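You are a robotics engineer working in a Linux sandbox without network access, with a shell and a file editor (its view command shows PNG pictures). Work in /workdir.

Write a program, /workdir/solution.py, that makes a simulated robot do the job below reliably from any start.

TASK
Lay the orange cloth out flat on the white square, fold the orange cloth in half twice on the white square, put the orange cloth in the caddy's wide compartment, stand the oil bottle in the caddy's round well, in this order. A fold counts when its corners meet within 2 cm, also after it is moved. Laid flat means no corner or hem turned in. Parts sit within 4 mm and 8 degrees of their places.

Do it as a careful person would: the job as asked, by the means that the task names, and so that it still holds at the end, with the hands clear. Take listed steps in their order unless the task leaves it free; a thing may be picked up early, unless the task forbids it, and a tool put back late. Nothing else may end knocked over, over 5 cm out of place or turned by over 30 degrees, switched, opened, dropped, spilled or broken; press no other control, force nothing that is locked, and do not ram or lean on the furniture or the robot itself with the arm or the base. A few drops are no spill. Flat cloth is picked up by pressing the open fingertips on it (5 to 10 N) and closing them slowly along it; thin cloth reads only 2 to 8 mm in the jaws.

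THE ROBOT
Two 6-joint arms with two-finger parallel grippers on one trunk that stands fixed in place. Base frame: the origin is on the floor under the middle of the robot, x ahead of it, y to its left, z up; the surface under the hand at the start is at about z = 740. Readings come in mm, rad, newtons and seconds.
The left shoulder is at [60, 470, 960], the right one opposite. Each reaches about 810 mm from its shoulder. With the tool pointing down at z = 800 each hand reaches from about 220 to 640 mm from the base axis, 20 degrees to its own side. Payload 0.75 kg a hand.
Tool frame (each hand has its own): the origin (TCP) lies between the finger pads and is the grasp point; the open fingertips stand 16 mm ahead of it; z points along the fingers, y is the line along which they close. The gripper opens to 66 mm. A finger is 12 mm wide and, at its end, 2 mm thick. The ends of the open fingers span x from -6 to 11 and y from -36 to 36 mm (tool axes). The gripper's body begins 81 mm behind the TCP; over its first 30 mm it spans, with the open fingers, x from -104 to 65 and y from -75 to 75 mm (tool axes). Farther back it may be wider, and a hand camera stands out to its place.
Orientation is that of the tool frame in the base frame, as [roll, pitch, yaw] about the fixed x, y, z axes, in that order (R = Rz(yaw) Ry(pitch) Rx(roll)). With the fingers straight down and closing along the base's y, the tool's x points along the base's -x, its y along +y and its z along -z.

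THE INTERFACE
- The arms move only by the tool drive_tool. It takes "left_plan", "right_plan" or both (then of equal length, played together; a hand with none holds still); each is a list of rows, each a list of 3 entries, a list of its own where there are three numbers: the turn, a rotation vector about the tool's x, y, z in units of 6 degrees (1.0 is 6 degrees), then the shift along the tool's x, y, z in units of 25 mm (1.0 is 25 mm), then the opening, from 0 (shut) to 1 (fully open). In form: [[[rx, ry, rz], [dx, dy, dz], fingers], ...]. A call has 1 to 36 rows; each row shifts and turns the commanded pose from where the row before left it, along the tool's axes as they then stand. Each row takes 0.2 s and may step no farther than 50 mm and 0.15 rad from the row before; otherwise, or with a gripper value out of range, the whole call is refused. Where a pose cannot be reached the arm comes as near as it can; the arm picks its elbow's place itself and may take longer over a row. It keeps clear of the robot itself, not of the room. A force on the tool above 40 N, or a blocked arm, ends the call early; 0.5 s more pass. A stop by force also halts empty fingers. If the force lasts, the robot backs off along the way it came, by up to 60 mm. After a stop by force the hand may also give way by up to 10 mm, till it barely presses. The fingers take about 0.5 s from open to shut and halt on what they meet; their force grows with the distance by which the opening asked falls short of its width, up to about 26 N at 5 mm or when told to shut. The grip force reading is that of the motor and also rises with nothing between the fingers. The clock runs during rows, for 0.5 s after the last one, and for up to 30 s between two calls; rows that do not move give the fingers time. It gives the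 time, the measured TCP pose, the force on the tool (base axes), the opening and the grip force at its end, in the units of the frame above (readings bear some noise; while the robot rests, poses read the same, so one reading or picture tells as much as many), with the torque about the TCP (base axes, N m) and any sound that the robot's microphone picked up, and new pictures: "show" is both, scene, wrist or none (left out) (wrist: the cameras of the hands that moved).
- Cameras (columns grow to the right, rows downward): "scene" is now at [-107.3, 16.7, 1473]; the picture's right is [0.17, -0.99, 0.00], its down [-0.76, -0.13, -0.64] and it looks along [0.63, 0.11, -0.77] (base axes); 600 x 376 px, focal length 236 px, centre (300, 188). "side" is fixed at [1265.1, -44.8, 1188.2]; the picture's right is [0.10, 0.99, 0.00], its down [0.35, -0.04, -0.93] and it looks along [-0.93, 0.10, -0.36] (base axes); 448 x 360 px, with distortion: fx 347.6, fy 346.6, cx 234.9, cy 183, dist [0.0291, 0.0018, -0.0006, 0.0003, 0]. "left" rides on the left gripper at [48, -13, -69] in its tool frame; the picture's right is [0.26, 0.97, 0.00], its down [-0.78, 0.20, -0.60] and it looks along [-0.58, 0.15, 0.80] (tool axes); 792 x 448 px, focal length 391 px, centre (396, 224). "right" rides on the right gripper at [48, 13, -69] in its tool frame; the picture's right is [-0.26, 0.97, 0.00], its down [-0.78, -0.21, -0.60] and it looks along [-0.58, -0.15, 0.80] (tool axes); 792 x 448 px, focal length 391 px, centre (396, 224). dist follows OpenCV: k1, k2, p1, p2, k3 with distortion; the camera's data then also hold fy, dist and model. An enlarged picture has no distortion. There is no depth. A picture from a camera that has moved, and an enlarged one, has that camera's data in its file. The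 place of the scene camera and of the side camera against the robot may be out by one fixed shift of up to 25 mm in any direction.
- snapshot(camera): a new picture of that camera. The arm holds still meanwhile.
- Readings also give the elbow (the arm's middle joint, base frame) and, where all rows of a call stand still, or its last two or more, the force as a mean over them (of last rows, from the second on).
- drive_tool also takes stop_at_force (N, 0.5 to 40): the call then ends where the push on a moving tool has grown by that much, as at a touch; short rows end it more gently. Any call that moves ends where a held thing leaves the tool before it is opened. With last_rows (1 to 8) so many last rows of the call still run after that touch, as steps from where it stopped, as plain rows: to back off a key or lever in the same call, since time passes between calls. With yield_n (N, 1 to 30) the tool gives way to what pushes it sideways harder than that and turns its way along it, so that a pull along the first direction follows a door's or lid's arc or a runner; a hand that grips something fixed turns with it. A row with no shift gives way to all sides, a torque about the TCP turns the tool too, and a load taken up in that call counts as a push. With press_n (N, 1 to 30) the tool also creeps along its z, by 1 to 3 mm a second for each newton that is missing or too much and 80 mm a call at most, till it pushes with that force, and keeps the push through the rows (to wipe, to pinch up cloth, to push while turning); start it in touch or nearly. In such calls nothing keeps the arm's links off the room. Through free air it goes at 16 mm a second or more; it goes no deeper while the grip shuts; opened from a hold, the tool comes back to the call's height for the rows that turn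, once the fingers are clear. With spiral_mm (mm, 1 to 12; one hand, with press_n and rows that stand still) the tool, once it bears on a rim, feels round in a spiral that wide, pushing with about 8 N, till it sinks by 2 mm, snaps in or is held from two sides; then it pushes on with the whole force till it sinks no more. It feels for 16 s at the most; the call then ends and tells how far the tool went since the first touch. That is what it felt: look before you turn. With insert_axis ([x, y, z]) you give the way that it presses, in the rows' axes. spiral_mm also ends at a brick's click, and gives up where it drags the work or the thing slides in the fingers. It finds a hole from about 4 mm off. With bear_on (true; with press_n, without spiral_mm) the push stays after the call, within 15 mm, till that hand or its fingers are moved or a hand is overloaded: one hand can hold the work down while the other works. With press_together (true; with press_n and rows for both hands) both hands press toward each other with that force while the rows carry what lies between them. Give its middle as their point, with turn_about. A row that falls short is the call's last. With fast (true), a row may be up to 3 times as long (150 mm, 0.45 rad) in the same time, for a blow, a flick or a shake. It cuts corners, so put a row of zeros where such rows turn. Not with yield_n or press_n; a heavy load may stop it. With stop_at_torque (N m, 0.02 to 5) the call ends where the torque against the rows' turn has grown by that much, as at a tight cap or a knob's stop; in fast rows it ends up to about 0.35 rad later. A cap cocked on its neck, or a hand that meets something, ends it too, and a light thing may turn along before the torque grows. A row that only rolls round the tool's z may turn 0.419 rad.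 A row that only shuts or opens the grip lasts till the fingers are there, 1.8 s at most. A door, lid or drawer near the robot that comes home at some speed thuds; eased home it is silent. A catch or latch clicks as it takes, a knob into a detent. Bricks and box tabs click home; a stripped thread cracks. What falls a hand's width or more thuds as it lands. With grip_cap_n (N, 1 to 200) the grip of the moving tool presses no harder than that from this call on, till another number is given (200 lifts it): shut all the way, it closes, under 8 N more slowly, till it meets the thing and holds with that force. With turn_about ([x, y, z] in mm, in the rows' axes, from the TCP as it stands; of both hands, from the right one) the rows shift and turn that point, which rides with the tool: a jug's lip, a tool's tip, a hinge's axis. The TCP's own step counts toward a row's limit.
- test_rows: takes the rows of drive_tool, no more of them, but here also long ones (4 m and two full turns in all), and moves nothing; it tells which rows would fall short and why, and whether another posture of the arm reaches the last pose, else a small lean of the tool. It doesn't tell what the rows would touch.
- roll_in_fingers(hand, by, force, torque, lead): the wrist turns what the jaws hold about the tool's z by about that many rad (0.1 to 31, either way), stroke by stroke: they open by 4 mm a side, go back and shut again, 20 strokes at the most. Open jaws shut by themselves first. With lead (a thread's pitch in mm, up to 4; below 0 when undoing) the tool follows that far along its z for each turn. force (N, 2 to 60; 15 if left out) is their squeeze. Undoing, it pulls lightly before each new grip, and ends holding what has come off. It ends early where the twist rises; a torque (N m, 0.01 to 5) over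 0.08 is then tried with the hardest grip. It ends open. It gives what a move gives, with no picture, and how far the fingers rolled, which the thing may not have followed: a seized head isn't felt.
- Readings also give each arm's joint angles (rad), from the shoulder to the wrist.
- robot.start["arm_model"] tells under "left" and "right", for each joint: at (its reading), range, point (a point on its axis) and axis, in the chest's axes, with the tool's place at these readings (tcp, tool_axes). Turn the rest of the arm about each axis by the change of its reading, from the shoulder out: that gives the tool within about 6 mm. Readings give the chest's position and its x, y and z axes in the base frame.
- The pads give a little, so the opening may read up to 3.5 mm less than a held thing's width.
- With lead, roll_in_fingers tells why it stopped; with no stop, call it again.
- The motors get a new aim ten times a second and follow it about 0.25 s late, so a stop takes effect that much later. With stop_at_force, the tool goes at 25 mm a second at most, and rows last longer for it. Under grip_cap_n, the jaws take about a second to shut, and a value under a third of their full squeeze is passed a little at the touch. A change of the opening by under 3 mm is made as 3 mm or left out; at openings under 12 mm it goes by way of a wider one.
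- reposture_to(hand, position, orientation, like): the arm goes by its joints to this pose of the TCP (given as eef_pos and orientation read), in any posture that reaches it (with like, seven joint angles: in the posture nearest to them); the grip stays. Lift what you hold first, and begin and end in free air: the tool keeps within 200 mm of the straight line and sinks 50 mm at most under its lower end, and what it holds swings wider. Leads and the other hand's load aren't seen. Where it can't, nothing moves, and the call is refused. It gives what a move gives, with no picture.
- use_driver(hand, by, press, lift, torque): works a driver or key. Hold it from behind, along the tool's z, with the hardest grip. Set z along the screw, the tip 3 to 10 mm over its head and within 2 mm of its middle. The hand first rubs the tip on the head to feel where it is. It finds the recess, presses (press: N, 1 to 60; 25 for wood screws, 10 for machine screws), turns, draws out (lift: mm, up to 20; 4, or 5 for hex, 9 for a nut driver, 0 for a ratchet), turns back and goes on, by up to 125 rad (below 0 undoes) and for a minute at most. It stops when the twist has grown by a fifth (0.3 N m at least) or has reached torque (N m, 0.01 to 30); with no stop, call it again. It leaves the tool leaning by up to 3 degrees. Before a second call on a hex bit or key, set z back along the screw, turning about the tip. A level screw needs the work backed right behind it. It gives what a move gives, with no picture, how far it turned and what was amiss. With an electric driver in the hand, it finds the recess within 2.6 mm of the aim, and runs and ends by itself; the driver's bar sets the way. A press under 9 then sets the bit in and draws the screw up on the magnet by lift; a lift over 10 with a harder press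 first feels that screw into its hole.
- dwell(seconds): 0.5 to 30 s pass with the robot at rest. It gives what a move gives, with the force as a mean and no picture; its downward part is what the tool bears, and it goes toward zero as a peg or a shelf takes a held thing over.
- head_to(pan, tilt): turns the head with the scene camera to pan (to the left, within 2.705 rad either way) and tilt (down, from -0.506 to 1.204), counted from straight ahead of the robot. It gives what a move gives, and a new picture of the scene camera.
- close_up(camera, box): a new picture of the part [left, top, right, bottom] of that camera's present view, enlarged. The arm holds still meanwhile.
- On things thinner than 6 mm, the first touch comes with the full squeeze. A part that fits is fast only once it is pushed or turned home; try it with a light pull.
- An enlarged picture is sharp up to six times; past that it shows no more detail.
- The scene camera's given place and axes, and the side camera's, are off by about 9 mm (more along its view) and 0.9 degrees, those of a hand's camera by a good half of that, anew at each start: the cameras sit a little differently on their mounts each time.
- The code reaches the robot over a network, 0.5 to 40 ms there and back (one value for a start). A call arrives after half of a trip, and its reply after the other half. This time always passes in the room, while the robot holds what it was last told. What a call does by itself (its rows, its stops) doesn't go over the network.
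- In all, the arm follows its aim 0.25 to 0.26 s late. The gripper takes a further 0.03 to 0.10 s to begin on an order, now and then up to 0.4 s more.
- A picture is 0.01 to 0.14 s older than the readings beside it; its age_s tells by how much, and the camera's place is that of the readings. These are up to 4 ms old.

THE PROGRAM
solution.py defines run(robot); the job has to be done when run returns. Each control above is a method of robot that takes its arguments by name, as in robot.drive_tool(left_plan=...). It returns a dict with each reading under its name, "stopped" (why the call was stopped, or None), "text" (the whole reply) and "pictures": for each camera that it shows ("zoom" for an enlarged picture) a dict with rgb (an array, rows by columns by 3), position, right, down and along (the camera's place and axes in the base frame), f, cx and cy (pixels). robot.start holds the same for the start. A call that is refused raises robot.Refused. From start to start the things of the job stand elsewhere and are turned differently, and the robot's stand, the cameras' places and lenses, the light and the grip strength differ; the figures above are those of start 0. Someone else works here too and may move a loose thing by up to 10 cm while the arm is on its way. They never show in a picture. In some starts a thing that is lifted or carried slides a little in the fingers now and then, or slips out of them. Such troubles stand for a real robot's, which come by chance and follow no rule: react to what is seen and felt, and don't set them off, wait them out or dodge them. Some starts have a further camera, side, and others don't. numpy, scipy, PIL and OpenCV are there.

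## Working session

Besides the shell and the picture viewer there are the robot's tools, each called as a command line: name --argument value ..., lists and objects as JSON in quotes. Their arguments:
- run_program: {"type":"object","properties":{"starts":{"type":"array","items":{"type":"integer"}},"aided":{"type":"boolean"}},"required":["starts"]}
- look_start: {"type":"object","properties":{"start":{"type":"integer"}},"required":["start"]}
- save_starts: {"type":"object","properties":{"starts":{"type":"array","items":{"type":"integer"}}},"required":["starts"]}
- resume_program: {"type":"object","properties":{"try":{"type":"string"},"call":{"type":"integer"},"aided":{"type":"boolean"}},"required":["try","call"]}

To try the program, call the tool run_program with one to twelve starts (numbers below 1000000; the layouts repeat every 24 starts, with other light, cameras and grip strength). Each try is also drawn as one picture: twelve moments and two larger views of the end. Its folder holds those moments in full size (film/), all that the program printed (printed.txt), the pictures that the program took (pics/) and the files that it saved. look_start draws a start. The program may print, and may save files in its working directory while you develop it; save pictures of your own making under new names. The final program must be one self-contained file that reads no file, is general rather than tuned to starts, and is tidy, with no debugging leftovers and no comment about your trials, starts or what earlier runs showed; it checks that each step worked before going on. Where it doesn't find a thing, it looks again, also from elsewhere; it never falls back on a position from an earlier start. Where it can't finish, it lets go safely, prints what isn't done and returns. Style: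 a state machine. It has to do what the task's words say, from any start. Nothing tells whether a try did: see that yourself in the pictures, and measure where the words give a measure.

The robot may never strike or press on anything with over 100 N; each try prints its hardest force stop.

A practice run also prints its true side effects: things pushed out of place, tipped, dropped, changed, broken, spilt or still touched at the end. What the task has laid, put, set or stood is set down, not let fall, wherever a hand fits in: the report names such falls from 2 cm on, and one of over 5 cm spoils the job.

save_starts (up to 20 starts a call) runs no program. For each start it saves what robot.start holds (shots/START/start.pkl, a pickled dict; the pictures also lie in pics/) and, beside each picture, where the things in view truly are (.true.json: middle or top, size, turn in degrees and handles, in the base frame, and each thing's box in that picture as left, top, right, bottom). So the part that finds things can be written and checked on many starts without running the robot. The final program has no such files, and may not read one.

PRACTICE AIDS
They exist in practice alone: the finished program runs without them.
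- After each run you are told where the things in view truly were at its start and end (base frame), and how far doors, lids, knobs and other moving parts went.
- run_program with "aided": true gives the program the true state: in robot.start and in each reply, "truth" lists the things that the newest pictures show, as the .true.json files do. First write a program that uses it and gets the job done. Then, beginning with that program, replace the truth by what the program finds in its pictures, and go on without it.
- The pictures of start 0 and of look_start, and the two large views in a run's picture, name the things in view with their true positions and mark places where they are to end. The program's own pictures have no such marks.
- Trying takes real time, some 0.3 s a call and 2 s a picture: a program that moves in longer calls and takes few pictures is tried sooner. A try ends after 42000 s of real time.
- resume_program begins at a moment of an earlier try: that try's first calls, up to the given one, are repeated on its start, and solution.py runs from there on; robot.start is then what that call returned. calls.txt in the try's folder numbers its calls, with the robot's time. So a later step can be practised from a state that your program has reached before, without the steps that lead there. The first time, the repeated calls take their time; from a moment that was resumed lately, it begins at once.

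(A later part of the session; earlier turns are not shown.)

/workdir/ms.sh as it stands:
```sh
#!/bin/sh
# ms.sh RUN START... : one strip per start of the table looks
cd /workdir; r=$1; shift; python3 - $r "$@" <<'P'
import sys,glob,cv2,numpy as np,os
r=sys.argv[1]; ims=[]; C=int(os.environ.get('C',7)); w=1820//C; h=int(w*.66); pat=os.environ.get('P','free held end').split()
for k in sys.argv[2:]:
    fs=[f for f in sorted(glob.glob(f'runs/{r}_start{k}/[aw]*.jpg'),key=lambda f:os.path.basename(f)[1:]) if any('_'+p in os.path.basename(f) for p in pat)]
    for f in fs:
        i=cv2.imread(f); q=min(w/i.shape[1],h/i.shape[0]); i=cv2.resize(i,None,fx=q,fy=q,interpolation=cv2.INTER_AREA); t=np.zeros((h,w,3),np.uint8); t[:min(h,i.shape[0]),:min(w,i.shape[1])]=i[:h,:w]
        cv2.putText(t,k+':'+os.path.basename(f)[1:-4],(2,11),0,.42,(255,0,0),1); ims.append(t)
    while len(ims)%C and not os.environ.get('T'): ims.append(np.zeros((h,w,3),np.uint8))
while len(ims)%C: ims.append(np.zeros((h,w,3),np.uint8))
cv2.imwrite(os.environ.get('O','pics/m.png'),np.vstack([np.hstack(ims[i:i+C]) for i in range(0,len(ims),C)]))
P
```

```bash
cd /workdir; sleep 120; cat /tmp/m1.txt /tmp/m5.txt; grep -v "^down\|^shut\|STATE" sur/out1/log.txt | cut -c1-220; grep -v "^down\|^shut\|STATE" sur/out5/log.txt | cut -c1-220
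```

```text
done 5 72.70000000000039 33
cal True
dS [0. 0.] 0.0
VAR norm -4.0 tug True unpinch True
## survey 1.9
LOOK survey area 1.00 [[350, -140, 742], [350, 160, 741], [650, 160, 741], [650, -140, 741]] 1.0 {'top_z': 746}
   sheet sides [300.3 300.8 300.3 300.1] gaps [0.8 1.  0.6 0.6] wav [0.4 2.8 0.8 0.9] yaw -0.00 mid [-0.4  0. ] corner [1. 1. 1. 1.]
## tug 3.800000000000001
dragdown t=7.0 real=1 | l at[376.5 140.1 740.5] lag[0.  0.  4.5] F[0 0 0] w16.0 | r at[ 376.5 -120.   740.5] lag[0.  0.  4.5] F[0 0 0] w16.0
dragged  t=8.1 real=1 | l at[350.  130.  740.5] lag[0.  0.  4.5] F[0 0 0] w16.0 | r at[ 350.  -130.   740.5] lag[0.  0.  4.5] F[0 0 0] w16.0
## survey 9.200000000000001
LOOK survey area 1.00 [[350, -140, 742], [350, 160, 741], [650, 160, 741], [650, -140, 741]] 1.0 {'top_z': 746}
   sheet sides [300.3 300.8 300.3 300.1] gaps [0.8 1.  0.6 0.6] wav [0.4 2.8 0.8 0.9] yaw -0.00 mid [-0.4  0. ] corner [1. 1. 1. 1.]
## fold_once 11.499999999999995
LOOK hang None [[552, -106, 765], [545, 176, 766], [587, 188, 768], [587, -97, 765]] 0.12 {'top_z': 911}
hang     t=20.3 real=4 | l at[575.  180.2 907. ] lag[0. 0. 0.] F[0 0 0] w2.0 | r at[575.  -94.2 907. ] lag[0. 0. 0.] F[0 0 0] w2.0
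laid     t=22.6 real=6 | l at[345.  180.2 746. ] lag[0. 0. 0.] F[0 0 0] w2.0 | r at[345.  -94.2 746. ] lag[-0. -0.  0.] F[0 0 0] w2.0
## check_half 24.29999999999996
LOOK check_half area 0.48 [[477, -100, 740], [446, 201, 741], [488, 185, 741], [462, -114, 741]] 0.48 {'top_z': 765}
   sheet sides [137.1 303.2 166.2 292.3] gaps [16.   0.9 16.9 13.1] wav [ 5.3  0.9 12.1  6.7] yaw 0.02 mid [-93.4  35.1] corner [0.  0.  0.9 0.8]
## fold_twice 27.59999999999995
LOOK hang None [[567, 70, 767], [554, 84, 764], [544, 105, 805], [575, 36, 750]] 0.09 {'top_z': 916}
hang     t=37.6 real=13 | l at[560.   84.7 905. ] lag[0. 0. 0.] F[0 0 0] w2.0 | r at[560.  -44.7 905. ] lag[-0.  0.  0.] F[0 0 0] w2.0
laid     t=39.9 real=16 | l at[350.   84.7 746.4] lag[ 0. -0.  0.] F[0 0 0] w2.0 | r at[350.  -44.7 751.8] lag[ 0. -0.  0.] F[0 0 0] w2.0
## check_quarter 41.600000000000044
LOOK check_quarter area 0.29 [[484, 60, 742], [472, 85, 741], [419, 135, 741], [499, 27, 741]] 0.29 {'top_z': 782}
   sheet sides [239.7 278.5 101.6 156. ] gaps [ 7.3 99.9  7.   2.2] wav [31.2 16.1  0.1  2.4] yaw 0.20 mid [-83.8  11.4] corner [0.2 0.3 1.  0.1]
## survey 45.30000000000009
LOOK survey area 0.29 [[484, 60, 742], [472, 85, 741], [419, 135, 741], [499, 27, 741]] 0.29 {'top_z': 782}
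## take_tip 45.30000000000009
LOOK take_tip area 0.29 [[484, 60, 742], [472, 85, 741], [419, 135, 741], [499, 27, 741]] 0.29 {'top_z': 782}
## take_tail 61.70000000000028
LOOK take_tail area 0.33 [[500, 14, 741], [425, -158, 766], [448, -345, 757], [360, -172, 741]] 0.3 {'top_z': 780}
LOOK hang None [[271, 176, 954], [232, 53, 829], [276, -129, 1017], [275, 56, 822]] 0.2 {'top_z': 1022}
hang     t=72.3 real=47 | l at[ 275.   151.5 1015. ] lag[-0. -0.  0.] F[0 0 0] w2.0 | r at[ 275.  -141.9 1015. ] lag[ 0. -0.  0.] F[0 0 0] w2.0
laid     t=75.4 real=50 | l at[610.  151.5 749.2] lag[-0.  0.  0.] F[0 0 0] w2.0 | r at[ 610.  -141.9  748.8] lag[ 0. -0.  0.] F[0 0 0] w2.0
## take_apex 77.10000000000045
LOOK take_apex area 0.42 [[621, 205, 744], [437, 33, 741], [611, -129, 751], [447, 50, 741]] 0.42 {'top_z': 771}
   LAY away False [('right', np.float64(0.6), np.float64(0.6), 0.85, 32.0), ('left', np.float64(-1.6), np.float64(0.36), 0.69, 38.0)]
LOOK hang None [[695, 160, 807], [654, 102, 1052], [682, -86, 1065], [667, 101, 1020]] 0.11 {'top_z': 1084}
hang     t=90.4 real=77 | l at[ 680.    99.3 1063. ] lag[-0. -0.  0.] F[0 0 0] w2.0 | r at[ 680.   -99.3 1063. ] lag[ 0. -0.  0.] F[0 0 0] w2.0
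laid     t=93.9 real=82 | l at[320.   99.3 746. ] lag[ 0. -0.  0.] F[0 0 0] w2.0 | r at[320.  -99.3 746. ] lag[-0. -0.  0.] F[0 0 0] w2.0
updown   t=94.6 real=84 | l at[320.   99.3 740.5] lag[-0.  -0.   3.5] F[0 0 0] w2.0 | r at[320.  -99.3 740.5] lag[ 0.  -0.   3.5] F[0 0 0] w2.0
## survey 97.20000000000067
LOOK survey area 0.40 [[574, 180, 741], [308, 104, 741], [317, -116, 761], [331, 127, 741]] 0.4 {'top_z': 769}
## take_tip 101.50000000000072
LOOK take_tip area 0.40 [[574, 180, 741], [308, 104, 741], [317, -116, 761], [331, 127, 741]] 0.4 {'top_z': 769}
## take_tail 121.10000000000096
LOOK take_tail area 0.30 [[377, -123, 741], [357, -260, 741], [543, -288, 745], [483, -208, 741]] 0.26 {'top_z': 808}
## take_tip 122.80000000000098
LOOK take_tip area 0.30 [[378, -124, 741], [352, -276, 741], [551, -298, 741], [486, -211, 741]] 0.27 {'top_z': 805}
## take_tail 139.0000000000005
LOOK take_tail area 0.32 [[455, -335, 755], [346, -263, 753], [419, -153, 741], [384, -238, 749]] 0.31 {'top_z': 791}
## take_tip 140.70000000000044
LOOK take_tip area 0.36 [[448, -335, 759], [329, -276, 743], [420, -158, 741], [395, -233, 748]] 0.34 {'top_z': 788}
## take_tail 156.6999999999997
LOOK take_tail area 0.29 [[407, -66, 741], [445, -116, 756], [452, -327, 747], [369, -166, 741]] 0.26 {'top_z': 794}
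## take_tip 158.39999999999964
LOOK take_tip area 0.32 [[392, -56, 746], [446, -119, 751], [422, -346, 746], [349, -189, 741]] 0.3 {'top_z': 799}
cal True
dS [0. 0.] 0.0
VAR hem -4.0 tug True unpinch True
## survey 1.9
LOOK survey area 1.00 [[350, -240, 741], [350, 60, 741], [650, 60, 741], [650, -240, 741]] 1.0 {'top_z': 745}
   sheet sides [299.7 300.9 301.7 300.3] gaps [1.  1.  1.8 0.9] wav [0.9 3.3 0.4 0.9] yaw -0.00 mid [-0.2 -0. ] corner [1. 1. 1. 1.]
## tug 4.000000000000002
dragdown t=7.4 real=1 | l at[376.4  40.2 740.5] lag[ 0.  -0.   4.5] F[0 0 0] w16.0 | r at[ 376.5 -220.1  740.5] lag[0.  0.  4.5] F[0 0 0] w16.0
dragged  t=8.5 real=1 | l at[350.   67.  740.5] lag[0.  0.  4.5] F[0 0 0] w16.0 | r at[ 350.  -193.   740.5] lag[0.  0.  4.5] F[0 0 0] w16.0
## survey 9.600000000000001
LOOK survey area 1.00 [[350, -240, 741], [350, 60, 741], [650, 60, 741], [650, -240, 741]] 1.0 {'top_z': 745}
   sheet sides [299.7 300.9 301.7 300.3] gaps [1.  1.  1.8 0.9] wav [0.9 3.3 0.4 0.9] yaw -0.00 mid [-0.2 -0. ] corner [1. 1. 1. 1.]
## fold_once 12.099999999999994
LOOK hang None [[551, -201, 765], [565, 81, 765], [598, 88, 765], [588, -196, 766]] 0.12 {'top_z': 909}
hang     t=20.9 real=7 | l at[575.  78. 907.] lag[-0.  0. -0.] F[0 0 0] w2.0 | r at[ 575. -192.  907.] lag[-0.  0.  0.] F[0 0 0] w2.0
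laid     t=23.2 real=9 | l at[345.  78. 746.] lag[-0.  0. -0.] F[0 0 0] w2.0 | r at[ 345. -192.  746.] lag[-0.  0. -0.] F[0 0 0] w2.0
## check_half 24.89999999999996
LOOK check_half area 0.50 [[478, -201, 741], [473, 99, 741], [495, 85, 741], [463, -212, 743]] 0.49 {'top_z': 764}
   sheet sides [137.2 301.5 162.1 300.5] gaps [16.5  0.6 13.7  1.2] wav [8.  0.8 2.1 0.5] yaw -0.01 mid [-89.7  37.6] corner [0.  0.  0.6 1. ]
## fold_twice 28.19999999999995
LOOK hang None [[294, -50, 766], [302, -56, 766], [306, -57, 788], [273, -49, 777]] 0.1 {'top_z': 927}
hang     t=38.2 real=17 | l at[300.   63.8 905. ] lag[-0. -0.  0.] F[0 0 0] w2.0 | r at[300.  -63.8 905. ] lag[-0.  0. -0.] F[0 0 0] w2.0
laid     t=40.5 real=20 | l at[510.   63.8 751.8] lag[ 0. -0.  0.] F[0 0 0] w2.0 | r at[510.  -63.8 746.5] lag[-0.  0. -0.] F[0 0 0] w2.0
## check_quarter 42.20000000000005
LOOK check_quarter area 0.29 [[385, -56, 744], [386, -37, 741], [399, -63, 741], [408, -76, 741]] 0.26 {'top_z': 786}
   sheet sides [176.8 168.7 155.1 147.8] gaps [12.2  5.2  6.7  5.4] wav [ 3.4 10.3  2.3  5.5] yaw 0.12 mid [-34.9 105.3] corner [0.  1.  0.2 0.1]
## stow_cloth 45.9000000000001
LOOK hang None [[408, -35, 804], [408, -30, 801], [424, -40, 798], [429, -56, 797]] 0.22 {'top_z': 817}
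hang     t=57.2 real=25 | l at[433.6 -28.8 800. ] lag[-0. -0.  0.] F[0 0 0] w2.0
LOOK hang None [[449, 13, 982], [443, 20, 980], [455, -8, 964], [459, -22, 959]] 0.11 {'top_z': 985}
hang     t=58.9 real=27 | l at[464.3   4.  965. ] lag[-0. -0.  0.] F[0 0 0] w2.0
LOOK hang None [[412, 196, 773], [407, 197, 741], [418, 181, 752], [425, 167, 746]] 0.23 {'top_z': 798}
hang     t=65.2 real=36 | l at[426.9 191.9 754. ] lag[-0. -0.  0.] F[0 0 0] w2.0
updown   t=66.8 real=38 | l at[426.9 191.9 740.5] lag[ 0. -0.  1.] F[0 0 0] w2.0 | r at[ 520. -325.  900.] lag[0. 0. 0.] F[0 0 0] w44.0
## check_stowed 69.40000000000035
LOOK stowed None [[409, 195, 747], [398, 204, 741], [413, 169, 741], [416, 164, 742]] 0.25 {'top_z': 793}
END None 72.70000000000039
```

run_program --starts '[0,1,2,4,5,8,10,11,13,15,18,20]' --aided true

```text
start 0: the program ran to its end; ended at 239 s after 195 calls; force stops 0; side effects: ck cloth is still touched; picture: runs/015_start0/film.png
truly, at the start (base frame, mm): orange cloth middle [434.0, -340.0, 761.0], its own corners [[487.0, -353.0, 741.0], [456.0, -250.0, 741.0], [454.0, -362.0, 773.0], [384.0, -446.0, 742.0]], 22% lying open; white square top [450.0, 60.0, 740.0], turned -90.0 degrees; caddy's wide compartment top [425.0, 390.0, 746.0], turned -90.0 degrees; brown oil bottle middle [402.0, 564.0, 797.0], turned -81.0 degrees; wooden care caddy middle [450.0, 390.0, 760.0], turned -90.0 degrees
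truly, at the end (base frame, mm): orange cloth middle [396.0, -198.0, 752.0], its own corners [[278.0, -59.0, 741.0], [433.0, -200.0, 741.0], [434.0, -345.0, 741.0], [371.0, -186.0, 741.0]], 39% lying open; white square top [450.0, 60.0, 740.0], turned -90.0 degrees; caddy's wide compartment top [425.0, 390.0, 746.0], turned -90.0 degrees; brown oil bottle middle [402.0, 564.0, 797.0], turned -81.0 degrees; wooden care caddy middle [450.0, 390.0, 760.0], turned -90.0 degrees

start 1: the program ran to its end; ended at 231 s after 129 calls; force stops 0; side effects: ck cloth is still touched; picture: runs/015_start1/film.png
truly, at the start (base frame, mm): orange cloth middle [444.0, -402.0, 762.0], its own corners [[485.0, -389.0, 741.0], [419.0, -309.0, 741.0], [492.0, -358.0, 742.0], [392.0, -520.0, 743.0]], 21% lying open; white square top [500.0, 10.0, 740.0], turned -90.0 degrees; caddy's wide compartment top [475.0, 340.0, 746.0], turned -90.0 degrees; brown oil bottle middle [453.0, 483.0, 797.0], turned -90.0 degrees
truly, at the end (base frame, mm): orange cloth middle [413.0, -203.0, 748.0], its own corners [[396.0, -302.0, 745.0], [398.0, -74.0, 747.0], [435.0, -88.0, 759.0], [352.0, -197.0, 768.0]], 42% lying open; white square top [500.0, 10.0, 740.0], turned -90.0 degrees; caddy's wide compartment top [475.0, 340.0, 746.0], turned -90.0 degrees; brown oil bottle middle [453.0, 483.0, 797.0], turned -90.0 degrees; wooden care caddy middle [500.0, 340.0, 760.0], turned -90.0 degrees

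start 2: the program ran to its end; ended at 194 s after 109 calls; force stops 0; side effects: none; picture: runs/015_start2/film.png
truly, at the start (base frame, mm): orange cloth middle [557.0, -337.0, 762.0], its own corners [[597.0, -345.0, 741.0], [550.0, -238.0, 741.0], [620.0, -320.0, 768.0], [531.0, -443.0, 741.0]], 19% lying open; white square top [550.0, 60.0, 740.0], turned -90.0 degrees; caddy's wide compartment top [525.0, 390.0, 746.0], turned -90.0 degrees; brown oil bottle middle [515.0, 556.0, 797.0], turned -88.0 degrees
truly, at the end (base frame, mm): orange cloth middle [507.0, 323.0, 764.0], its own corners [[584.0, 463.0, 747.0], [577.0, 447.0, 747.0], [488.0, 228.0, 741.0], [443.0, 279.0, 744.0]], 36% lying open; white square top [550.0, 60.0, 740.0], turned -90.0 degrees; caddy's wide compartment top [525.0, 390.0, 746.0], turned -90.0 degrees; brown oil bottle middle [515.0, 556.0, 797.0], turned -88.0 degrees

start 4: the program ran to its end; ended at 234 s after 134 calls; force stops 0; side effects: ck cloth is still touched; picture: runs/015_start4/film.png
truly, at the start (base frame, mm): orange cloth middle [479.0, -332.0, 763.0], its own corners [[532.0, -323.0, 741.0], [464.0, -260.0, 741.0], [529.0, -320.0, 780.0], [444.0, -459.0, 741.0]], 20% lying open; white square top [450.0, 10.0, 740.0], turned -90.0 degrees; caddy's wide compartment top [425.0, 340.0, 746.0], turned -90.0 degrees; brown oil bottle middle [432.0, 479.0, 797.0], turned -87.0 degrees; wooden care caddy middle [450.0, 340.0, 760.0], turned -90.0 degrees
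truly, at the end (base frame, mm): orange cloth middle [547.0, -7.0, 746.0], its own corners [[557.0, 202.0, 744.0], [459.0, 35.0, 742.0], [607.0, -153.0, 744.0], [449.0, -47.0, 741.0]], 53% lying open; white square top [450.0, 10.0, 740.0], turned -90.0 degrees; caddy's wide compartment top [425.0, 340.0, 746.0], turned -90.0 degrees; brown oil bottle middle [432.0, 479.0, 797.0], turned -87.0 degrees; wooden care caddy middle [450.0, 340.0, 760.0], turned -90.0 degrees

start 5: the program ran to its end; ended at 242 s after 134 calls; force stops 0; side effects: none; picture: runs/015_start5/film.png
truly, at the start (base frame, mm): orange cloth middle [519.0, -290.0, 761.0], its own corners [[554.0, -300.0, 741.0], [524.0, -194.0, 744.0], [572.0, -290.0, 769.0], [472.0, -413.0, 741.0]], 21% lying open; white square top [500.0, 110.0, 740.0], turned -90.0 degrees; caddy's wide compartment top [475.0, 440.0, 746.0], turned -90.0 degrees; brown oil bottle middle [514.0, 602.0, 797.0], turned -68.0 degrees; wooden care caddy middle [500.0, 440.0, 760.0], turned -90.0 degrees
truly, at the end (base frame, mm): orange cloth middle [407.0, 17.0, 744.0], its own corners [[484.0, 65.0, 756.0], [478.0, 68.0, 763.0], [470.0, 102.0, 746.0], [479.0, 96.0, 753.0]], 28% lying open; white square top [500.0, 110.0, 740.0], turned -90.0 degrees; caddy's wide compartment top [475.0, 440.0, 746.0], turned -90.0 degrees; brown oil bottle middle [514.0, 602.0, 797.0], turned -68.0 degrees; wooden care caddy middle [500.0, 440.0, 760.0], turned -90.0 degrees

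start 8: the program ran to its end; ended at 226 s after 143 calls; force stops 0; side effects: ck cloth is still touched; picture: runs/015_start8/film.png
truly, at the start (base frame, mm): orange cloth middle [425.0, -413.0, 761.0], its own corners [[472.0, -408.0, 741.0], [423.0, -323.0, 741.0], [482.0, -367.0, 764.0], [349.0, -492.0, 742.0]], 20% lying open; white square top [400.0, 10.0, 740.0], turned -90.0 degrees; caddy's wide compartment top [375.0, 340.0, 746.0], turned -90.0 degrees; brown oil bottle middle [348.0, 506.0, 797.0], turned -120.0 degrees; wooden care caddy middle [400.0, 340.0, 760.0], turned -90.0 degrees
truly, at the end (base frame, mm): orange cloth middle [448.0, -227.0, 749.0], its own corners [[371.0, -266.0, 752.0], [511.0, -77.0, 769.0], [461.0, -117.0, 745.0], [437.0, -342.0, 748.0]], 37% lying open; white square top [400.0, 10.0, 740.0], turned -90.0 degrees; caddy's wide compartment top [375.0, 340.0, 746.0], turned -90.0 degrees; brown oil bottle middle [348.0, 506.0, 797.0], turned -120.0 degrees; wooden care caddy middle [400.0, 340.0, 760.0], turned -90.0 degrees

start 10: the program ran to its end; ended at 230 s after 135 calls; force stops 0; side effects: ck cloth is still touched; picture: runs/015_start10/film.png
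truly, at the start (base frame, mm): orange cloth middle [535.0, -362.0, 762.0], its own corners [[576.0, -358.0, 741.0], [517.0, -273.0, 741.0], [608.0, -326.0, 783.0], [471.0, -487.0, 741.0]], 22% lying open; white square top [600.0, 10.0, 740.0], turned -90.0 degrees; caddy's wide compartment top [575.0, 340.0, 746.0], turned -90.0 degrees; brown oil bottle middle [597.0, 520.0, 797.0], turned -93.0 degrees
truly, at the end (base frame, mm): orange cloth middle [473.0, -275.0, 755.0], its own corners [[498.0, -221.0, 749.0], [450.0, -314.0, 757.0], [384.0, -197.0, 741.0], [424.0, -140.0, 750.0]], 31% lying open; white square top [600.0, 10.0, 740.0], turned -90.0 degrees; caddy's wide compartment top [575.0, 340.0, 746.0], turned -90.0 degrees; brown oil bottle middle [597.0, 520.0, 797.0], turned -93.0 degrees; wooden care caddy middle [600.0, 340.0, 760.0], turned -90.0 degrees

start 11: the program ran to its end; ended at 243 s after 146 calls; force stops 0; side effects: ck cloth is still touched; picture: runs/015_start11/film.png
truly, at the start (base frame, mm): orange cloth middle [500.0, -407.0, 759.0], its own corners [[553.0, -402.0, 741.0], [499.0, -300.0, 741.0], [449.0, -411.0, 776.0], [479.0, -518.0, 741.0]], 26% lying open; white square top [500.0, -90.0, 740.0], turned -90.0 degrees; caddy's wide compartment top [475.0, 240.0, 746.0], turned -90.0 degrees; brown oil bottle middle [464.0, 423.0, 797.0], turned -123.0 degrees
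truly, at the end (base frame, mm): orange cloth middle [422.0, -299.0, 752.0], its own corners [[456.0, -282.0, 743.0], [500.0, -133.0, 746.0], [295.0, -271.0, 741.0], [448.0, -447.0, 750.0]], 43% lying open; white square top [500.0, -90.0, 740.0], turned -90.0 degrees; caddy's wide compartment top [475.0, 240.0, 746.0], turned -90.0 degrees; brown oil bottle middle [464.0, 423.0, 797.0], turned -123.0 degrees; wooden care caddy middle [500.0, 240.0, 760.0], turned -90.0 degrees

start 13: the program ran to its end; ended at 232 s after 139 calls; force stops 0; side effects: none; picture: runs/015_start13/film.png
truly, at the start (base frame, mm): orange cloth middle [493.0, -355.0, 760.0], its own corners [[526.0, -351.0, 741.0], [468.0, -251.0, 741.0], [531.0, -281.0, 757.0], [457.0, -427.0, 773.0]], 24% lying open; white square top [550.0, 10.0, 740.0], turned -90.0 degrees; caddy's wide compartment top [525.0, 340.0, 746.0], turned -90.0 degrees; brown oil bottle middle [532.0, 502.0, 797.0], turned -74.0 degrees; wooden care caddy middle [550.0, 340.0, 760.0], turned -90.0 degrees
truly, at the end (base frame, mm): orange cloth middle [537.0, -22.0, 744.0], its own corners [[667.0, -130.0, 741.0], [655.0, 123.0, 741.0], [361.0, 89.0, 751.0], [427.0, -180.0, 741.0]], 88% lying open; white square top [550.0, 10.0, 740.0], turned -90.0 degrees; caddy's wide compartment top [525.0, 340.0, 746.0], turned -90.0 degrees; brown oil bottle middle [532.0, 502.0, 797.0], turned -74.0 degrees; wooden care caddy middle [550.0, 340.0, 760.0], turned -90.0 degrees

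start 15: the program ran to its end; ended at 242 s after 170 calls; force stops 4, the hardest at 40 N; side effects: none; picture: runs/015_start15/film.png
truly, at the start (base frame, mm): orange cloth middle [441.0, -340.0, 759.0], its own corners [[483.0, -342.0, 741.0], [428.0, -242.0, 741.0], [504.0, -328.0, 779.0], [363.0, -446.0, 741.0]], 21% lying open; white square top [400.0, 10.0, 740.0], turned -90.0 degrees; caddy's wide compartment top [375.0, 340.0, 746.0], turned -90.0 degrees; brown oil bottle middle [386.0, 507.0, 797.0], turned -117.0 degrees; wooden care caddy middle [400.0, 340.0, 760.0], turned -90.0 degrees
truly, at the end (base frame, mm): orange cloth middle [347.0, 72.0, 759.0], its own corners [[396.0, 134.0, 741.0], [294.0, 113.0, 741.0], [384.0, -73.0, 748.0], [301.0, 127.0, 741.0]], 23% lying open; white square top [400.0, 10.0, 740.0], turned -90.0 degrees; caddy's wide compartment top [375.0, 340.0, 746.0], turned -90.0 degrees; brown oil bottle middle [386.0, 507.0, 797.0], turned -117.0 degrees; wooden care caddy middle [400.0, 340.0, 760.0], turned -90.0 degrees

start 18: the program ran to its end; ended at 238 s after 134 calls; force stops 0; side effects: ck cloth is still touched; picture: runs/015_start18/film.png
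truly, at the start (base frame, mm): orange cloth middle [565.0, -333.0, 758.0], its own corners [[610.0, -333.0, 741.0], [553.0, -245.0, 741.0], [634.0, -325.0, 766.0], [493.0, -448.0, 741.0]], 23% lying open; white square top [600.0, 10.0, 740.0], turned -90.0 degrees; caddy's wide compartment top [575.0, 340.0, 746.0], turned -90.0 degrees; brown oil bottle middle [567.0, 513.0, 797.0], turned -103.0 degrees
truly, at the end (base frame, mm): orange cloth middle [602.0, -1.0, 745.0], its own corners [[639.0, -172.0, 755.0], [492.0, 14.0, 744.0], [641.0, 201.0, 751.0], [466.0, 6.0, 766.0]], 53% lying open; white square top [600.0, 10.0, 740.0], turned -90.0 degrees; caddy's wide compartment top [575.0, 340.0, 746.0], turned -90.0 degrees; brown oil bottle middle [567.0, 513.0, 797.0], turned -103.0 degrees; wooden care caddy middle [600.0, 340.0, 760.0], turned -90.0 degrees; cutlery insert leaflet middle [831.0, 70.0, 558.0], turned -90.0 degrees

start 20: the program ran to its end; ended at 227 s after 138 calls; force stops 0; side effects: none; picture: runs/015_start20/film.png
truly, at the start (base frame, mm): orange cloth middle [537.0, -344.0, 764.0], its own corners [[583.0, -349.0, 741.0], [553.0, -247.0, 741.0], [600.0, -309.0, 781.0], [504.0, -446.0, 741.0]], 20% lying open; white square top [550.0, 60.0, 740.0], turned -90.0 degrees; caddy's wide compartment top [525.0, 390.0, 746.0], turned -90.0 degrees; brown oil bottle middle [501.0, 539.0, 797.0], turned -88.0 degrees
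truly, at the end (base frame, mm): orange cloth middle [541.0, 23.0, 743.0], its own corners [[669.0, 168.0, 761.0], [388.0, 168.0, 741.0], [411.0, -141.0, 741.0], [695.0, -117.0, 742.0]], 95% lying open; white square top [550.0, 60.0, 740.0], turned -90.0 degrees; caddy's wide compartment top [525.0, 390.0, 746.0], turned -90.0 degrees; brown oil bottle middle [501.0, 539.0, 797.0], turned -88.0 degrees; wooden care caddy middle [550.0, 390.0, 760.0], turned -90.0 degrees
```

```bash
cd /workdir; for s in 0 1 2 4 5 8 10 11 13 15 18 20; do echo "== $s $(grep VAR runs/015_start$s/log.txt)"; grep "^##" runs/015_start$s/log.txt | awk '{printf "%s@%d ", $2, $3}'; echo; done; P="take survey check stowed" C=10 ./ms.sh 015 0 1 2
```

```text
== 0 VAR hem 12.0 tug True unpinch False
survey@16 take_tip@20 take_tail@38 take_tip@41 take_tail@58 take_apex@74 survey@97 take_hem@101 survey@117 take_hem@120 survey@137 take_hem@139 survey@156 take_hem@159 survey@175 take_tip@178 take_tail@201 take_tip@203 take_tail@220 take_tip@222 
== 1 VAR norm 12.0 tug False unpinch True
survey@16 take_tip@20 take_tail@39 take_tip@41 take_tail@58 take_apex@74 survey@96 take_hem@101 survey@119 take_tip@122 take_tail@149 take_apex@165 take_tip@172 take_tail@191 take_tip@193 take_tail@210 take_tip@212 
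== 2 VAR norm 12.0 tug True unpinch True
survey@15 take_tip@20 take_tail@42 take_apex@58 survey@82 take_hem@87 survey@106 tug@108 survey@114 fold_once@117 check_half@140 fold_twice@144 check_quarter@165 stow_cloth@169 check_stowed@190 
== 4 VAR hem 12.0 tug False unpinch True
survey@16 take_tip@21 take_tail@40 take_tip@42 take_tail@60 take_tip@62 take_tail@80 take_tip@82 take_tail@100 take_tip@103 take_tail@120 take_tip@122 take_tail@139 take_tip@142 take_tail@159 take_tip@162 take_tail@179 take_tip@181 take_tail@198 take_tip@201 take_tail@217 
== 5 VAR norm 12.0 tug True unpinch True
survey@16 take_tip@21 take_tail@39 take_tip@42 take_tail@58 take_apex@74 survey@97 take_tip@102 take_tail@120 take_apex@136 survey@158 take_hem@164 survey@182 tug@186 survey@192 fold_once@195 check_half@220 fold_twice@224 
== 8 VAR hem 12.0 tug True unpinch True
survey@16 take_tip@21 take_tail@40 take_tip@43 take_tail@59 take_apex@77 survey@99 take_tip@103 take_tail@121 take_tip@123 take_tail@141 take_tip@143 take_tail@160 take_tip@163 take_tail@182 take_tip@189 take_tail@206 take_tip@208 
== 10 VAR tip 12.0 tug True unpinch False
survey@14 take_tip@19 take_tail@38 take_tip@40 take_tail@56 take_tip@59 take_tail@75 take_apex@91 survey@112 take_tip@117 take_tail@134 take_tip@136 take_tail@153 take_tip@155 take_tail@173 take_tip@175 take_tail@191 take_tip@194 take_tail@210 take_tip@212 
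== 11 VAR norm 12.0 tug True unpinch True
survey@15 take_tip@19 take_tail@37 take_tip@39 take_tail@56 take_tip@58 take_tail@74 take_tip@76 take_tail@93 take_tip@95 take_tail@112 take_tip@114 take_tail@130 take_tip@132 take_tail@147 take_tip@149 take_tail@166 take_tip@168 take_tail@184 take_tip@186 take_tail@203 take_apex@219 take_tip@224 
== 13 VAR hem 12.0 tug True unpinch False
survey@15 take_tip@20 take_tail@39 take_tip@41 take_tail@58 take_tip@60 take_tail@76 take_tip@78 take_tail@98 take_tip@100 take_tail@116 take_tip@118 take_tail@135 take_tip@137 take_tail@154 take_tip@156 take_tail@172 take_apex@188 survey@209 take_hem@214 
== 15 VAR tip -4.0 tug True unpinch False
survey@16 take_tip@21 take_tail@40 take_tip@42 take_tail@59 take_apex@75 survey@98 take_tip@102 take_tail@121 take_tip@124 take_tail@141 take_tip@143 take_tail@160 take_apex@181 take_tip@185 take_tail@201 take_tip@204 take_tail@218 take_tip@220 
== 18 VAR hem 12.0 tug False unpinch True
survey@15 take_tip@19 take_tail@37 take_tip@39 take_tail@56 take_apex@73 take_tip@77 take_tail@98 take_tip@100 take_tail@122 take_apex@138 take_tip@143 take_tail@162 take_tip@164 take_tail@181 take_apex@197 take_tip@202 take_tail@222 
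== 20 VAR tip -4.0 tug True unpinch True
survey@15 take_tip@20 take_tail@39 take_tip@41 take_tail@58 take_apex@75 survey@97 take_tip@102 take_tail@123 take_tip@125 take_tail@143 take_tip@145 take_tail@167 take_apex@184 survey@203 take_hem@205 
```

View /workdir/pics/m.png

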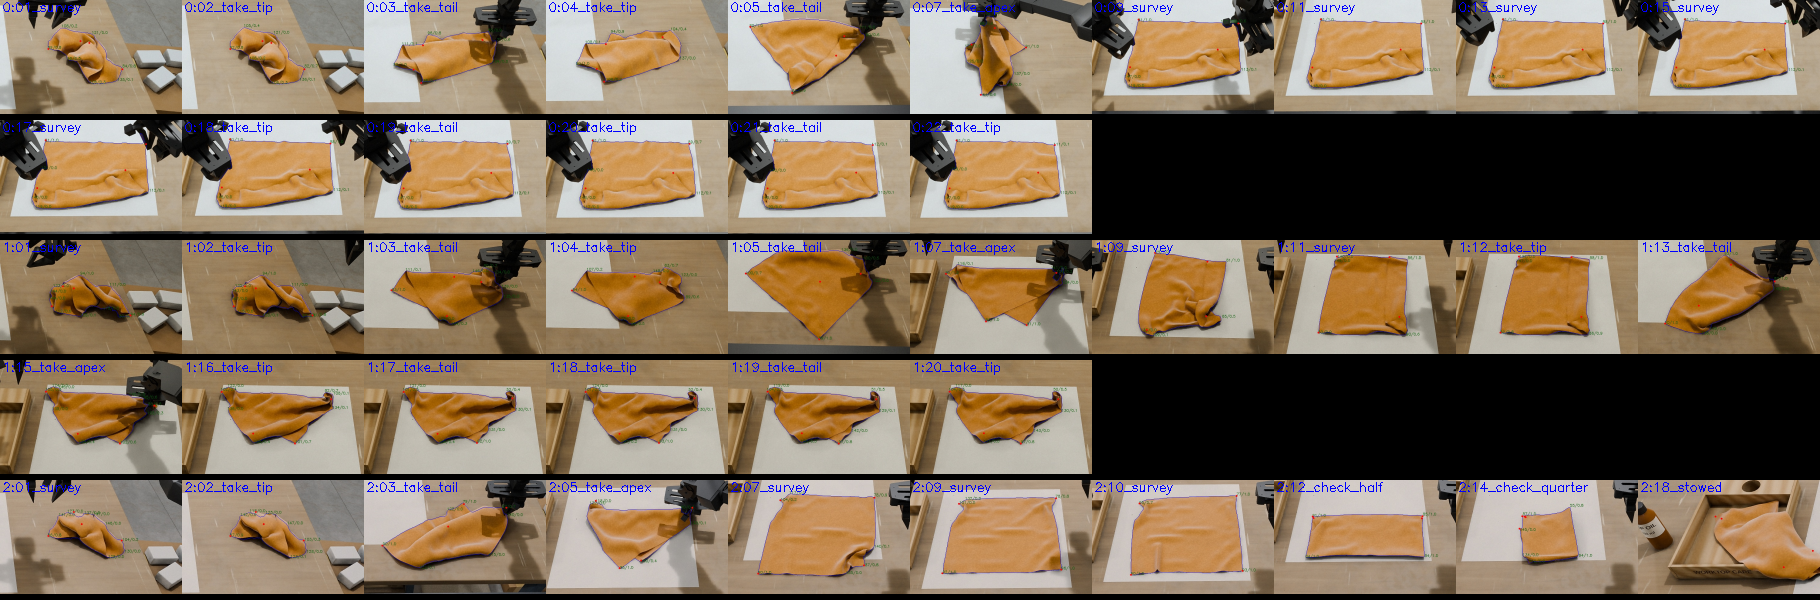

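```bash
cd /workdir; sed -n '/## survey 97/,/## take_tip 203/p' runs/015_start0/log.txt | cut -c1-250 | head -70; echo; sed -n '/## take_tip 172/,$p' runs/015_start1/log.txt | cut -c1-250 | head -30; P="take_tail take_apex survey check stowed" C=10 ./ms.sh 015 4 5 8 10 11
```

```text
## survey 97.9
  STOP drive_tool None ['left hand out of reach, approached as far as the arm can: row 7 (row 7: joint 6 at its end (1 is at the shoulder); short by 4.0 mm and 0.07 rad)']
LOOK survey area 0.71 [[335, 188, 751], [509, 190, 746], [499, -121, 741], [387, -52, 762]] 0.71 {'top_z': 763.0}
   sheet sides [177.7 311.3 245.6 320.3] gaps [ 7.5 11.3  0.2 26.4] wav [2.4 3.3 4.  3.8] yaw 0.03 mid [-51.2 -19.5] corner [0.1 0.6 1.  0. ]
## take_hem 101.3
  STOP drive_tool None ['left hand out of reach, approached as far as the arm can: row 1 (row 1: joint 6 at its end (1 is at the shoulder); short by 13.0 mm and 0.122 rad)']
  STOP drive_tool None ['left hand out of reach, approached as far as the arm can: row 3 (row 3: joint 6 at its end (1 is at the shoulder); short by 11.0 mm and 0.017 rad)']
down     t=107.1 real=949 | l at[323.3 200.5 850.4] lag[ 0.5 -0.2  0.8] F[ 0.  -1.6  4.8] w37.8 off[-182.4   35.3  109.9] | r at[ 357.2 -101.6  847.8] lag[-0.2  0.3  0.4] F[1.8 2.2 2.7] w38.0 off[-149.5  -32.8  105.4]
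  STOP drive_tool None ['left hand out of reach, approached as far as the arm can: row 5 (row 5: joint 6 at its end (1 is at the shoulder); short by 5.0 mm and 0.017 rad)']
shut     t=110.0 real=956 | l at[325.9 207.5 845.9] lag[-0.9  0.6 -2. ] F[-1.6  0.5  2.5] w13.3 off[-179.7   42.2  105.4] | r at[367.8 -97.8 845.5] lag[-0.5 -0.7 -2.9] F[-0.9 -1.2  3.1] w12.9 off[-138.9  -29.   103. ]
   LAY away True [('left', np.float64(-0.01), np.float64(0.0), 0.0, 38.0), ('right', np.float64(-0.01), np.float64(0.22), 0.0, 38.0)]
LOOK hang None [[335, 188, 751], [509, 190, 746], [499, -121, 741], [387, -52, 762]] 0.71 {'top_z': 763.0}
hang     t=113.4 real=966 | l at[ 254.4  190.5 1064.9] lag[-0.6 -0.9  1.9] F[ 5.6 -8.3  4.5] w0.0 | r at[ 253.5 -118.7 1062.4] lag[-1.5  1.  -0.6] F[ 6.8 11.4  4.5] w0.0
  STOP drive_tool None ['left hand out of reach, approached as far as the arm can: row 2 (row 2: joint 6 at its end (1 is at the shoulder); short by 22.0 mm and 0.017 rad)']
laid     t=115.8 real=972 | l at[ 267.3  189.1 1040.3] lag[ 0.5 -0.6 -2.1] F[-0.9  0.8  1. ] w0.0 | r at[ 282.9 -119.6 1027.7] lag[ 0.4  0.  -2. ] F[-0.3  0.1  2.4] w0.0
## survey 117.5
  STOP drive_tool None ['left hand out of reach, approached as far as the arm can: row 2 (row 2: joint 6 at its end (1 is at the shoulder); short by 11.0 mm and 0.122 rad)']
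LOOK survey area 0.72 [[335, 188, 751], [509, 190, 746], [499, -121, 741], [387, -52, 762]] 0.71 {'top_z': 763.0}
   sheet sides [177.4 309.9 245.7 321.1] gaps [ 7.5  0.8  0.8 26.6] wav [0.9 3.5 2.7 4.8] yaw 0.04 mid [-51.2 -19.1] corner [0.1 1.  1.  0. ]
## take_hem 120.0
  STOP drive_tool None ['left hand out of reach, approached as far as the arm can: row 1 (row 1: joint 6 at its end (1 is at the shoulder); short by 18.0 mm and 0.122 rad)']
  STOP drive_tool None ['left hand out of reach, approached as far as the arm can: row 2 (row 2: joint 6 at its end (1 is at the shoulder); short by 11.0 mm and 0.0 rad)']
down     t=126.0 real=1000 | l at[ 269.   187.1 1070.5] lag[ 0.1 -0.2 -2.2] F[ 3.4 -5.9  5.1] w38.0 off[-236.3   21.6  330. ] | r at[ 304.8 -117.9 1033. ] lag[ 0.1  0.3 -2.8] F[3.5 4.3 3.7] w38.0 off[-197.3  -33.9  291.2]
  STOP drive_tool None ['left hand out of reach, approached as far as the arm can: row 3 (row 3: joint 6 at its end (1 is at the shoulder); short by 5.0 mm and 0.017 rad)']
shut     t=128.6 real=1008 | l at[ 269.7  188.  1068.3] lag[ 0.4  0.3 -2. ] F[-0.3 -0.4  3. ] w23.2 off[-235.6   22.5  327.8] | r at[ 310.5 -114.2 1033.9] lag[-0.2 -0.1 -2.1] F[0.5 0.7 4.1] w23.0 off[-191.7  -30.2  292.2]
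   LAY away True [('left', np.float64(-0.02), np.float64(0.0), 0.0, 38.0), ('right', np.float64(-0.02), np.float64(0.14), 0.0, 38.0)]
  STOP drive_tool None ['left hand out of reach, approached as far as the arm can: row 13 (row 13: joint 6 at its end (1 is at the shoulder); short by 19.0 mm and 0.017 rad)']
LOOK hang None [[335, 188, 751], [509, 190, 746], [499, -121, 741], [387, -52, 762]] 0.71 {'top_z': 763.0}
hang     t=133.3 real=1022 | l at[263.4 175.8 931.1] lag[-0.4  0.  -1.4] F[-0.5 -1.3  3.1] w0.0 | r at[ 286.9 -107.4  948.9] lag[-0.   0.2 -2.2] F[0.5 0.5 3.1] w0.0
  STOP drive_tool None ['left hand out of reach, approached as far as the arm can: row 1 (row 1: joint 6 at its end (1 is at the shoulder); short by 25.0 mm and 0.035 rad)']
laid     t=135.5 real=1030 | l at[259.3 179.3 943.5] lag[-0.2  0.4 -1.4] F[ 0.8 -1.5  3.3] w0.0 | r at[ 277.5 -110.2  981.9] lag[-0.2  0.  -1.9] F[0.7 0.2 3.5] w0.0
## survey 137.2
  STOP drive_tool None ['left hand out of reach, approached as far as the arm can: row 2 (row 2: joint 6 at its end (1 is at the shoulder); short by 12.0 mm and 0.122 rad)']
LOOK survey area 0.72 [[335, 188, 751], [509, 190, 746], [499, -121, 741], [387, -52, 762]] 0.71 {'top_z': 763.0}
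   sheet sides [177.9 309.7 245.4 321.4] gaps [ 7.8  0.9  0.2 26.7] wav [0.8 3.5 2.9 4.4] yaw 0.04 mid [-51.2 -19.2] corner [0.1 1.  1.  0. ]
## take_hem 139.7
  STOP drive_tool None ['left hand out of reach, approached as far as the arm can: row 1 (row 1: joint 6 at its end (1 is at the shoulder); short by 16.0 mm and 0.122 rad)']
  STOP drive_tool None ['left hand out of reach, approached as far as the arm can: row 2 (row 2: joint 6 at its end (1 is at the shoulder); short by 11.0 mm and 0.0 rad)']
down     t=145.7 real=1062 | l at[262.9 177.5 977.4] lag[-0.2 -0.4 -0.2] F[ 3.1 -5.9  2.6] w38.0 off[-242.4   12.   236.9] | r at[ 300.2 -111.1  991.7] lag[ 0.1 -0.  -2.9] F[6.2 9.3 3.5] w38.0 off[-202.   -27.1  249.9]
  STOP drive_tool None ['left hand out of reach, approached as far as the arm can: row 4 (row 4: joint 6 at its end (1 is at the shoulder); short by 5.0 mm and 0.017 rad)']
shut     t=148.5 real=1070 | l at[265.9 181.4 977.2] lag[-0.3  0.5 -1.6] F[-0.5  1.6  2.1] w18.1 off[-239.5   16.   236.7] | r at[ 307.  -106.1  992.1] lag[-0.3 -0.2 -2.3] F[0.7 0.6 2.8] w17.9 off[-195.1  -22.2  250.4]
   LAY away True [('left', np.float64(-0.02), np.float64(0.0), 0.0, 38.0), ('right', np.float64(-0.02), np.float64(0.14), 0.0, 38.0)]
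  STOP drive_tool None ['left hand out of reach, approached as far as the arm can: row 10 (row 10: joint 6 at its end (1 is at the shoulder); short by 19.0 mm and 0.017 rad)']
LOOK hang None [[335, 188, 751], [509, 190, 746], [499, -121, 741], [387, -52, 762]] 0.71 {'top_z': 763.0}
hang     t=152.6 real=1083 | l at[260.9 169.6 901.8] lag[-0.8  0.4 -1.4] F[ 0.5 -0.1  1.4] w0.0 | r at[291.5 -97.6 920.2] lag[-0.1 -0.4 -1.9] F[-0.3  0.2  4. ] w0.0
  STOP drive_tool None ['left hand out of reach, approached as far as the arm can: row 1 (row 1: joint 6 at its end (1 is at the shoulder); short by 13.0 mm and 0.017 rad)']
laid     t=154.8 real=1091 | l at[256.9 172.4 926.3] lag[-0.4  0.3 -1.2] F[ 0.1 -1.3  4. ] w0.0 | r at[ 282.1 -101.4  951.4] lag[-0.  -0.3 -1.9] F[0.8 0.2 3.5] w0.0
## survey 156.5
  STOP drive_tool None ['left hand out of reach, approached as far as the arm can: row 2 (row 2: joint 6 at its end (1 is at the shoulder); short by 12.0 mm and 0.122 rad)']
LOOK survey area 0.72 [[335, 188, 751], [509, 190, 746], [499, -121, 741], [387, -52, 762]] 0.71 {'top_z': 763.0}
   sheet sides [177.2 308.8 246.  321.7] gaps [ 7.1  0.7  0.  27.2] wav [1.  3.6 2.8 4.6] yaw 0.03 mid [-51.2 -19.3] corner [0.1 1.  1.  0. ]
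## take_hem 159.1
  STOP drive_tool None ['left hand out of reach, approached as far as the arm can: row 1 (row 1: joint 6 at its end (1 is at the shoulder); short by 17.0 mm and 0.122 rad)']
  STOP drive_tool None ['left hand out of reach, approached as far as the arm can: row 2 (row 2: joint 6 at its end (1 is at the shoulder); short by 10.0 mm and 0.017 rad)']
down     t=165.1 real=1123 | l at[261.4 169.7 959.9] lag[-0.  -0.3  0.2] F[ 2.7 -5.2  2.8] w38.0 off[-243.8    4.1  219.4] | r at[ 308.  -103.2  965.7] lag[-1.   0.5 -0.7] F[5.  6.9 1.7] w38.0 off[-194.   -19.2  223.9]
  STOP drive_tool None ['left hand out of reach, approached as far as the arm can: row 4 (row 4: joint 6 at its end (1 is at the shoulder); short by 5.0 mm and 0.017 rad)']
shut     t=167.9 real=1131 | l at[264.6 172.3 957.9] lag[-0.1  0.2 -1.5] F[1.3 0.2 3.6] w17.9 off[-240.6    6.8  217.4] | r at[315.4 -98.7 963.6] lag[ 0.1 -0.4 -2.8] F[-0.1  0.5  3.1] w18.1 off[-186.7  -14.7  221.8]
   LAY away True [('left', np.float64(-0.02), np.float64(0.0), 0.0, 38.0), ('right', np.float64(-0.02), np.float64(0.14), 0.0, 38.0)]
  STOP drive_tool None ['left hand out of reach, approached as far as the arm can: row 9 (row 9: joint 6 at its end (1 is at the shoulder); short by 19.0 mm and 0.017 rad)']
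LOOK hang None [[335, 188, 751], [509, 190, 746], [499, -121, 741], [387, -52, 762]] 0.71 {'top_z': 763.0}
hang     t=171.8 real=1143 | l at[263.  163.4 876.2] lag[ 0.1  0.7 -1.1] F[ 0.6 -0.1  3.3] w0.0 | r at[304.  -90.2 893.6] lag[ 0.2  0.  -2.5] F[-0.4 -0.5  3.6] w0.0
  STOP drive_tool None ['left hand out of reach, approached as far as the arm can: row 1 (row 1: joint 6 at its end (1 is at the shoulder); short by 12.0 mm and 0.017 rad)']
laid     t=174.0 real=1150 | l at[257.4 166.7 898. ] lag[-0.3  0.2 -1.4] F[ 0.8 -1.4  3.2] w0.0 | r at[292.2 -93.2 925.6] lag[-0.6 -0.3 -2.3] F[0.6 1.3 3.2] w0.0
## survey 175.8
  STOP drive_tool None ['left hand out of reach, approached as far as the arm can: row 2 (row 2: joint 6 at its end (1 is at the shoulder); short by 12.0 mm and 0.122 rad)']
LOOK survey area 0.71 [[335, 188, 751], [509, 190, 746], [499, -121, 741], [387, -52, 762]] 0.71 {'top_z': 763.0}
   sheet sides [177.3 291.3 250.1 330.5] gaps [ 6.8  0.   1.2 34.7] wav [ 3.6  3.7 15.5  4.6] yaw 0.01 mid [-51.9 -21.4] corner [0.1 0.  1.  0. ]
## take_tip 178.2
  STOP drive_tool None ['left hand out of reach, approached as far as the arm can: row 2 (row 2: joint 6 at its end (1 is at the shoulder); short by 21.0 mm and 0.14 rad)']
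LOOK take_tip area 0.71 [[335, 188, 751], [509, 190, 746], [499, -121, 741], [387, -52, 762]] 0.71 {'top_z': 763.0}

## take_tip 172.5
LOOK take_tip area 0.47 [[497, 92, 744], [654, 199, 744], [469, -19, 741], [596, -118, 779]] 0.43 {'top_z': 783.0}
down     t=180.2 real=1771 | r at[495.1  -2.9 745.7] lag[-0.8  2.3  5.5] F[-7.4 -6.   5.8] w37.3 off[-0.8  2.3  1. ]
shut     t=182.1 real=1786 | r at[511.1  -2.1 745.8] lag[-3.8  4.4  5.6] F[-15.6  -9.3   4.3] w0.6 off[15.2  3.2  1.1]
## take_tail 191.0
LOOK take_tail area 0.47 [[497, 86, 744], [654, 199, 744], [471, -19, 741], [597, -116, 781]] 0.43 {'top_z': 783.0}
## take_tip 193.1
LOOK take_tip area 0.47 [[497, 86, 744], [654, 199, 744], [471, -19, 741], [597, -116, 781]] 0.43 {'top_z': 783.0}
down     t=200.0 real=1834 | r at[497.    0.2 745.8] lag[-0.5  2.8  5.6] F[-2.2 -1.5  5.4] w37.8 off[-0.5  2.8  1.1]
shut     t=201.9 real=1846 | r at[512.6  -0.2 745.7] lag[-3.9  4.6  5.5] F[-4.3 -3.1  4.3] w0.3 off[15.   2.4  1. ]
## take_tail 210.8
LOOK take_tail area 0.48 [[499, 85, 744], [655, 199, 744], [466, -14, 744], [594, -115, 781]] 0.43 {'top_z': 783.0}
## take_tip 212.8
LOOK take_tip area 0.48 [[499, 85, 744], [655, 199, 744], [466, -14, 744], [594, -115, 781]] 0.43 {'top_z': 783.0}
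down     t=220.0 real=1895 | r at[494.8   3.1 745.6] lag[-1.3  2.7  5.3] F[-10.9  -8.8   6.9] w36.2 off[-1.3  2.7  0.8]
shut     t=222.0 real=1920 | r at[510.8   2.7 745.7] lag[-4.3  4.1  5.4] F[-14.4 -10.1   6.4] w2.2 off[14.7  2.3  0.9]
END <bound method Job.take_tail of <<run_path>.Exp object at 0x7fc89ba8d2b0>> 230.8
```

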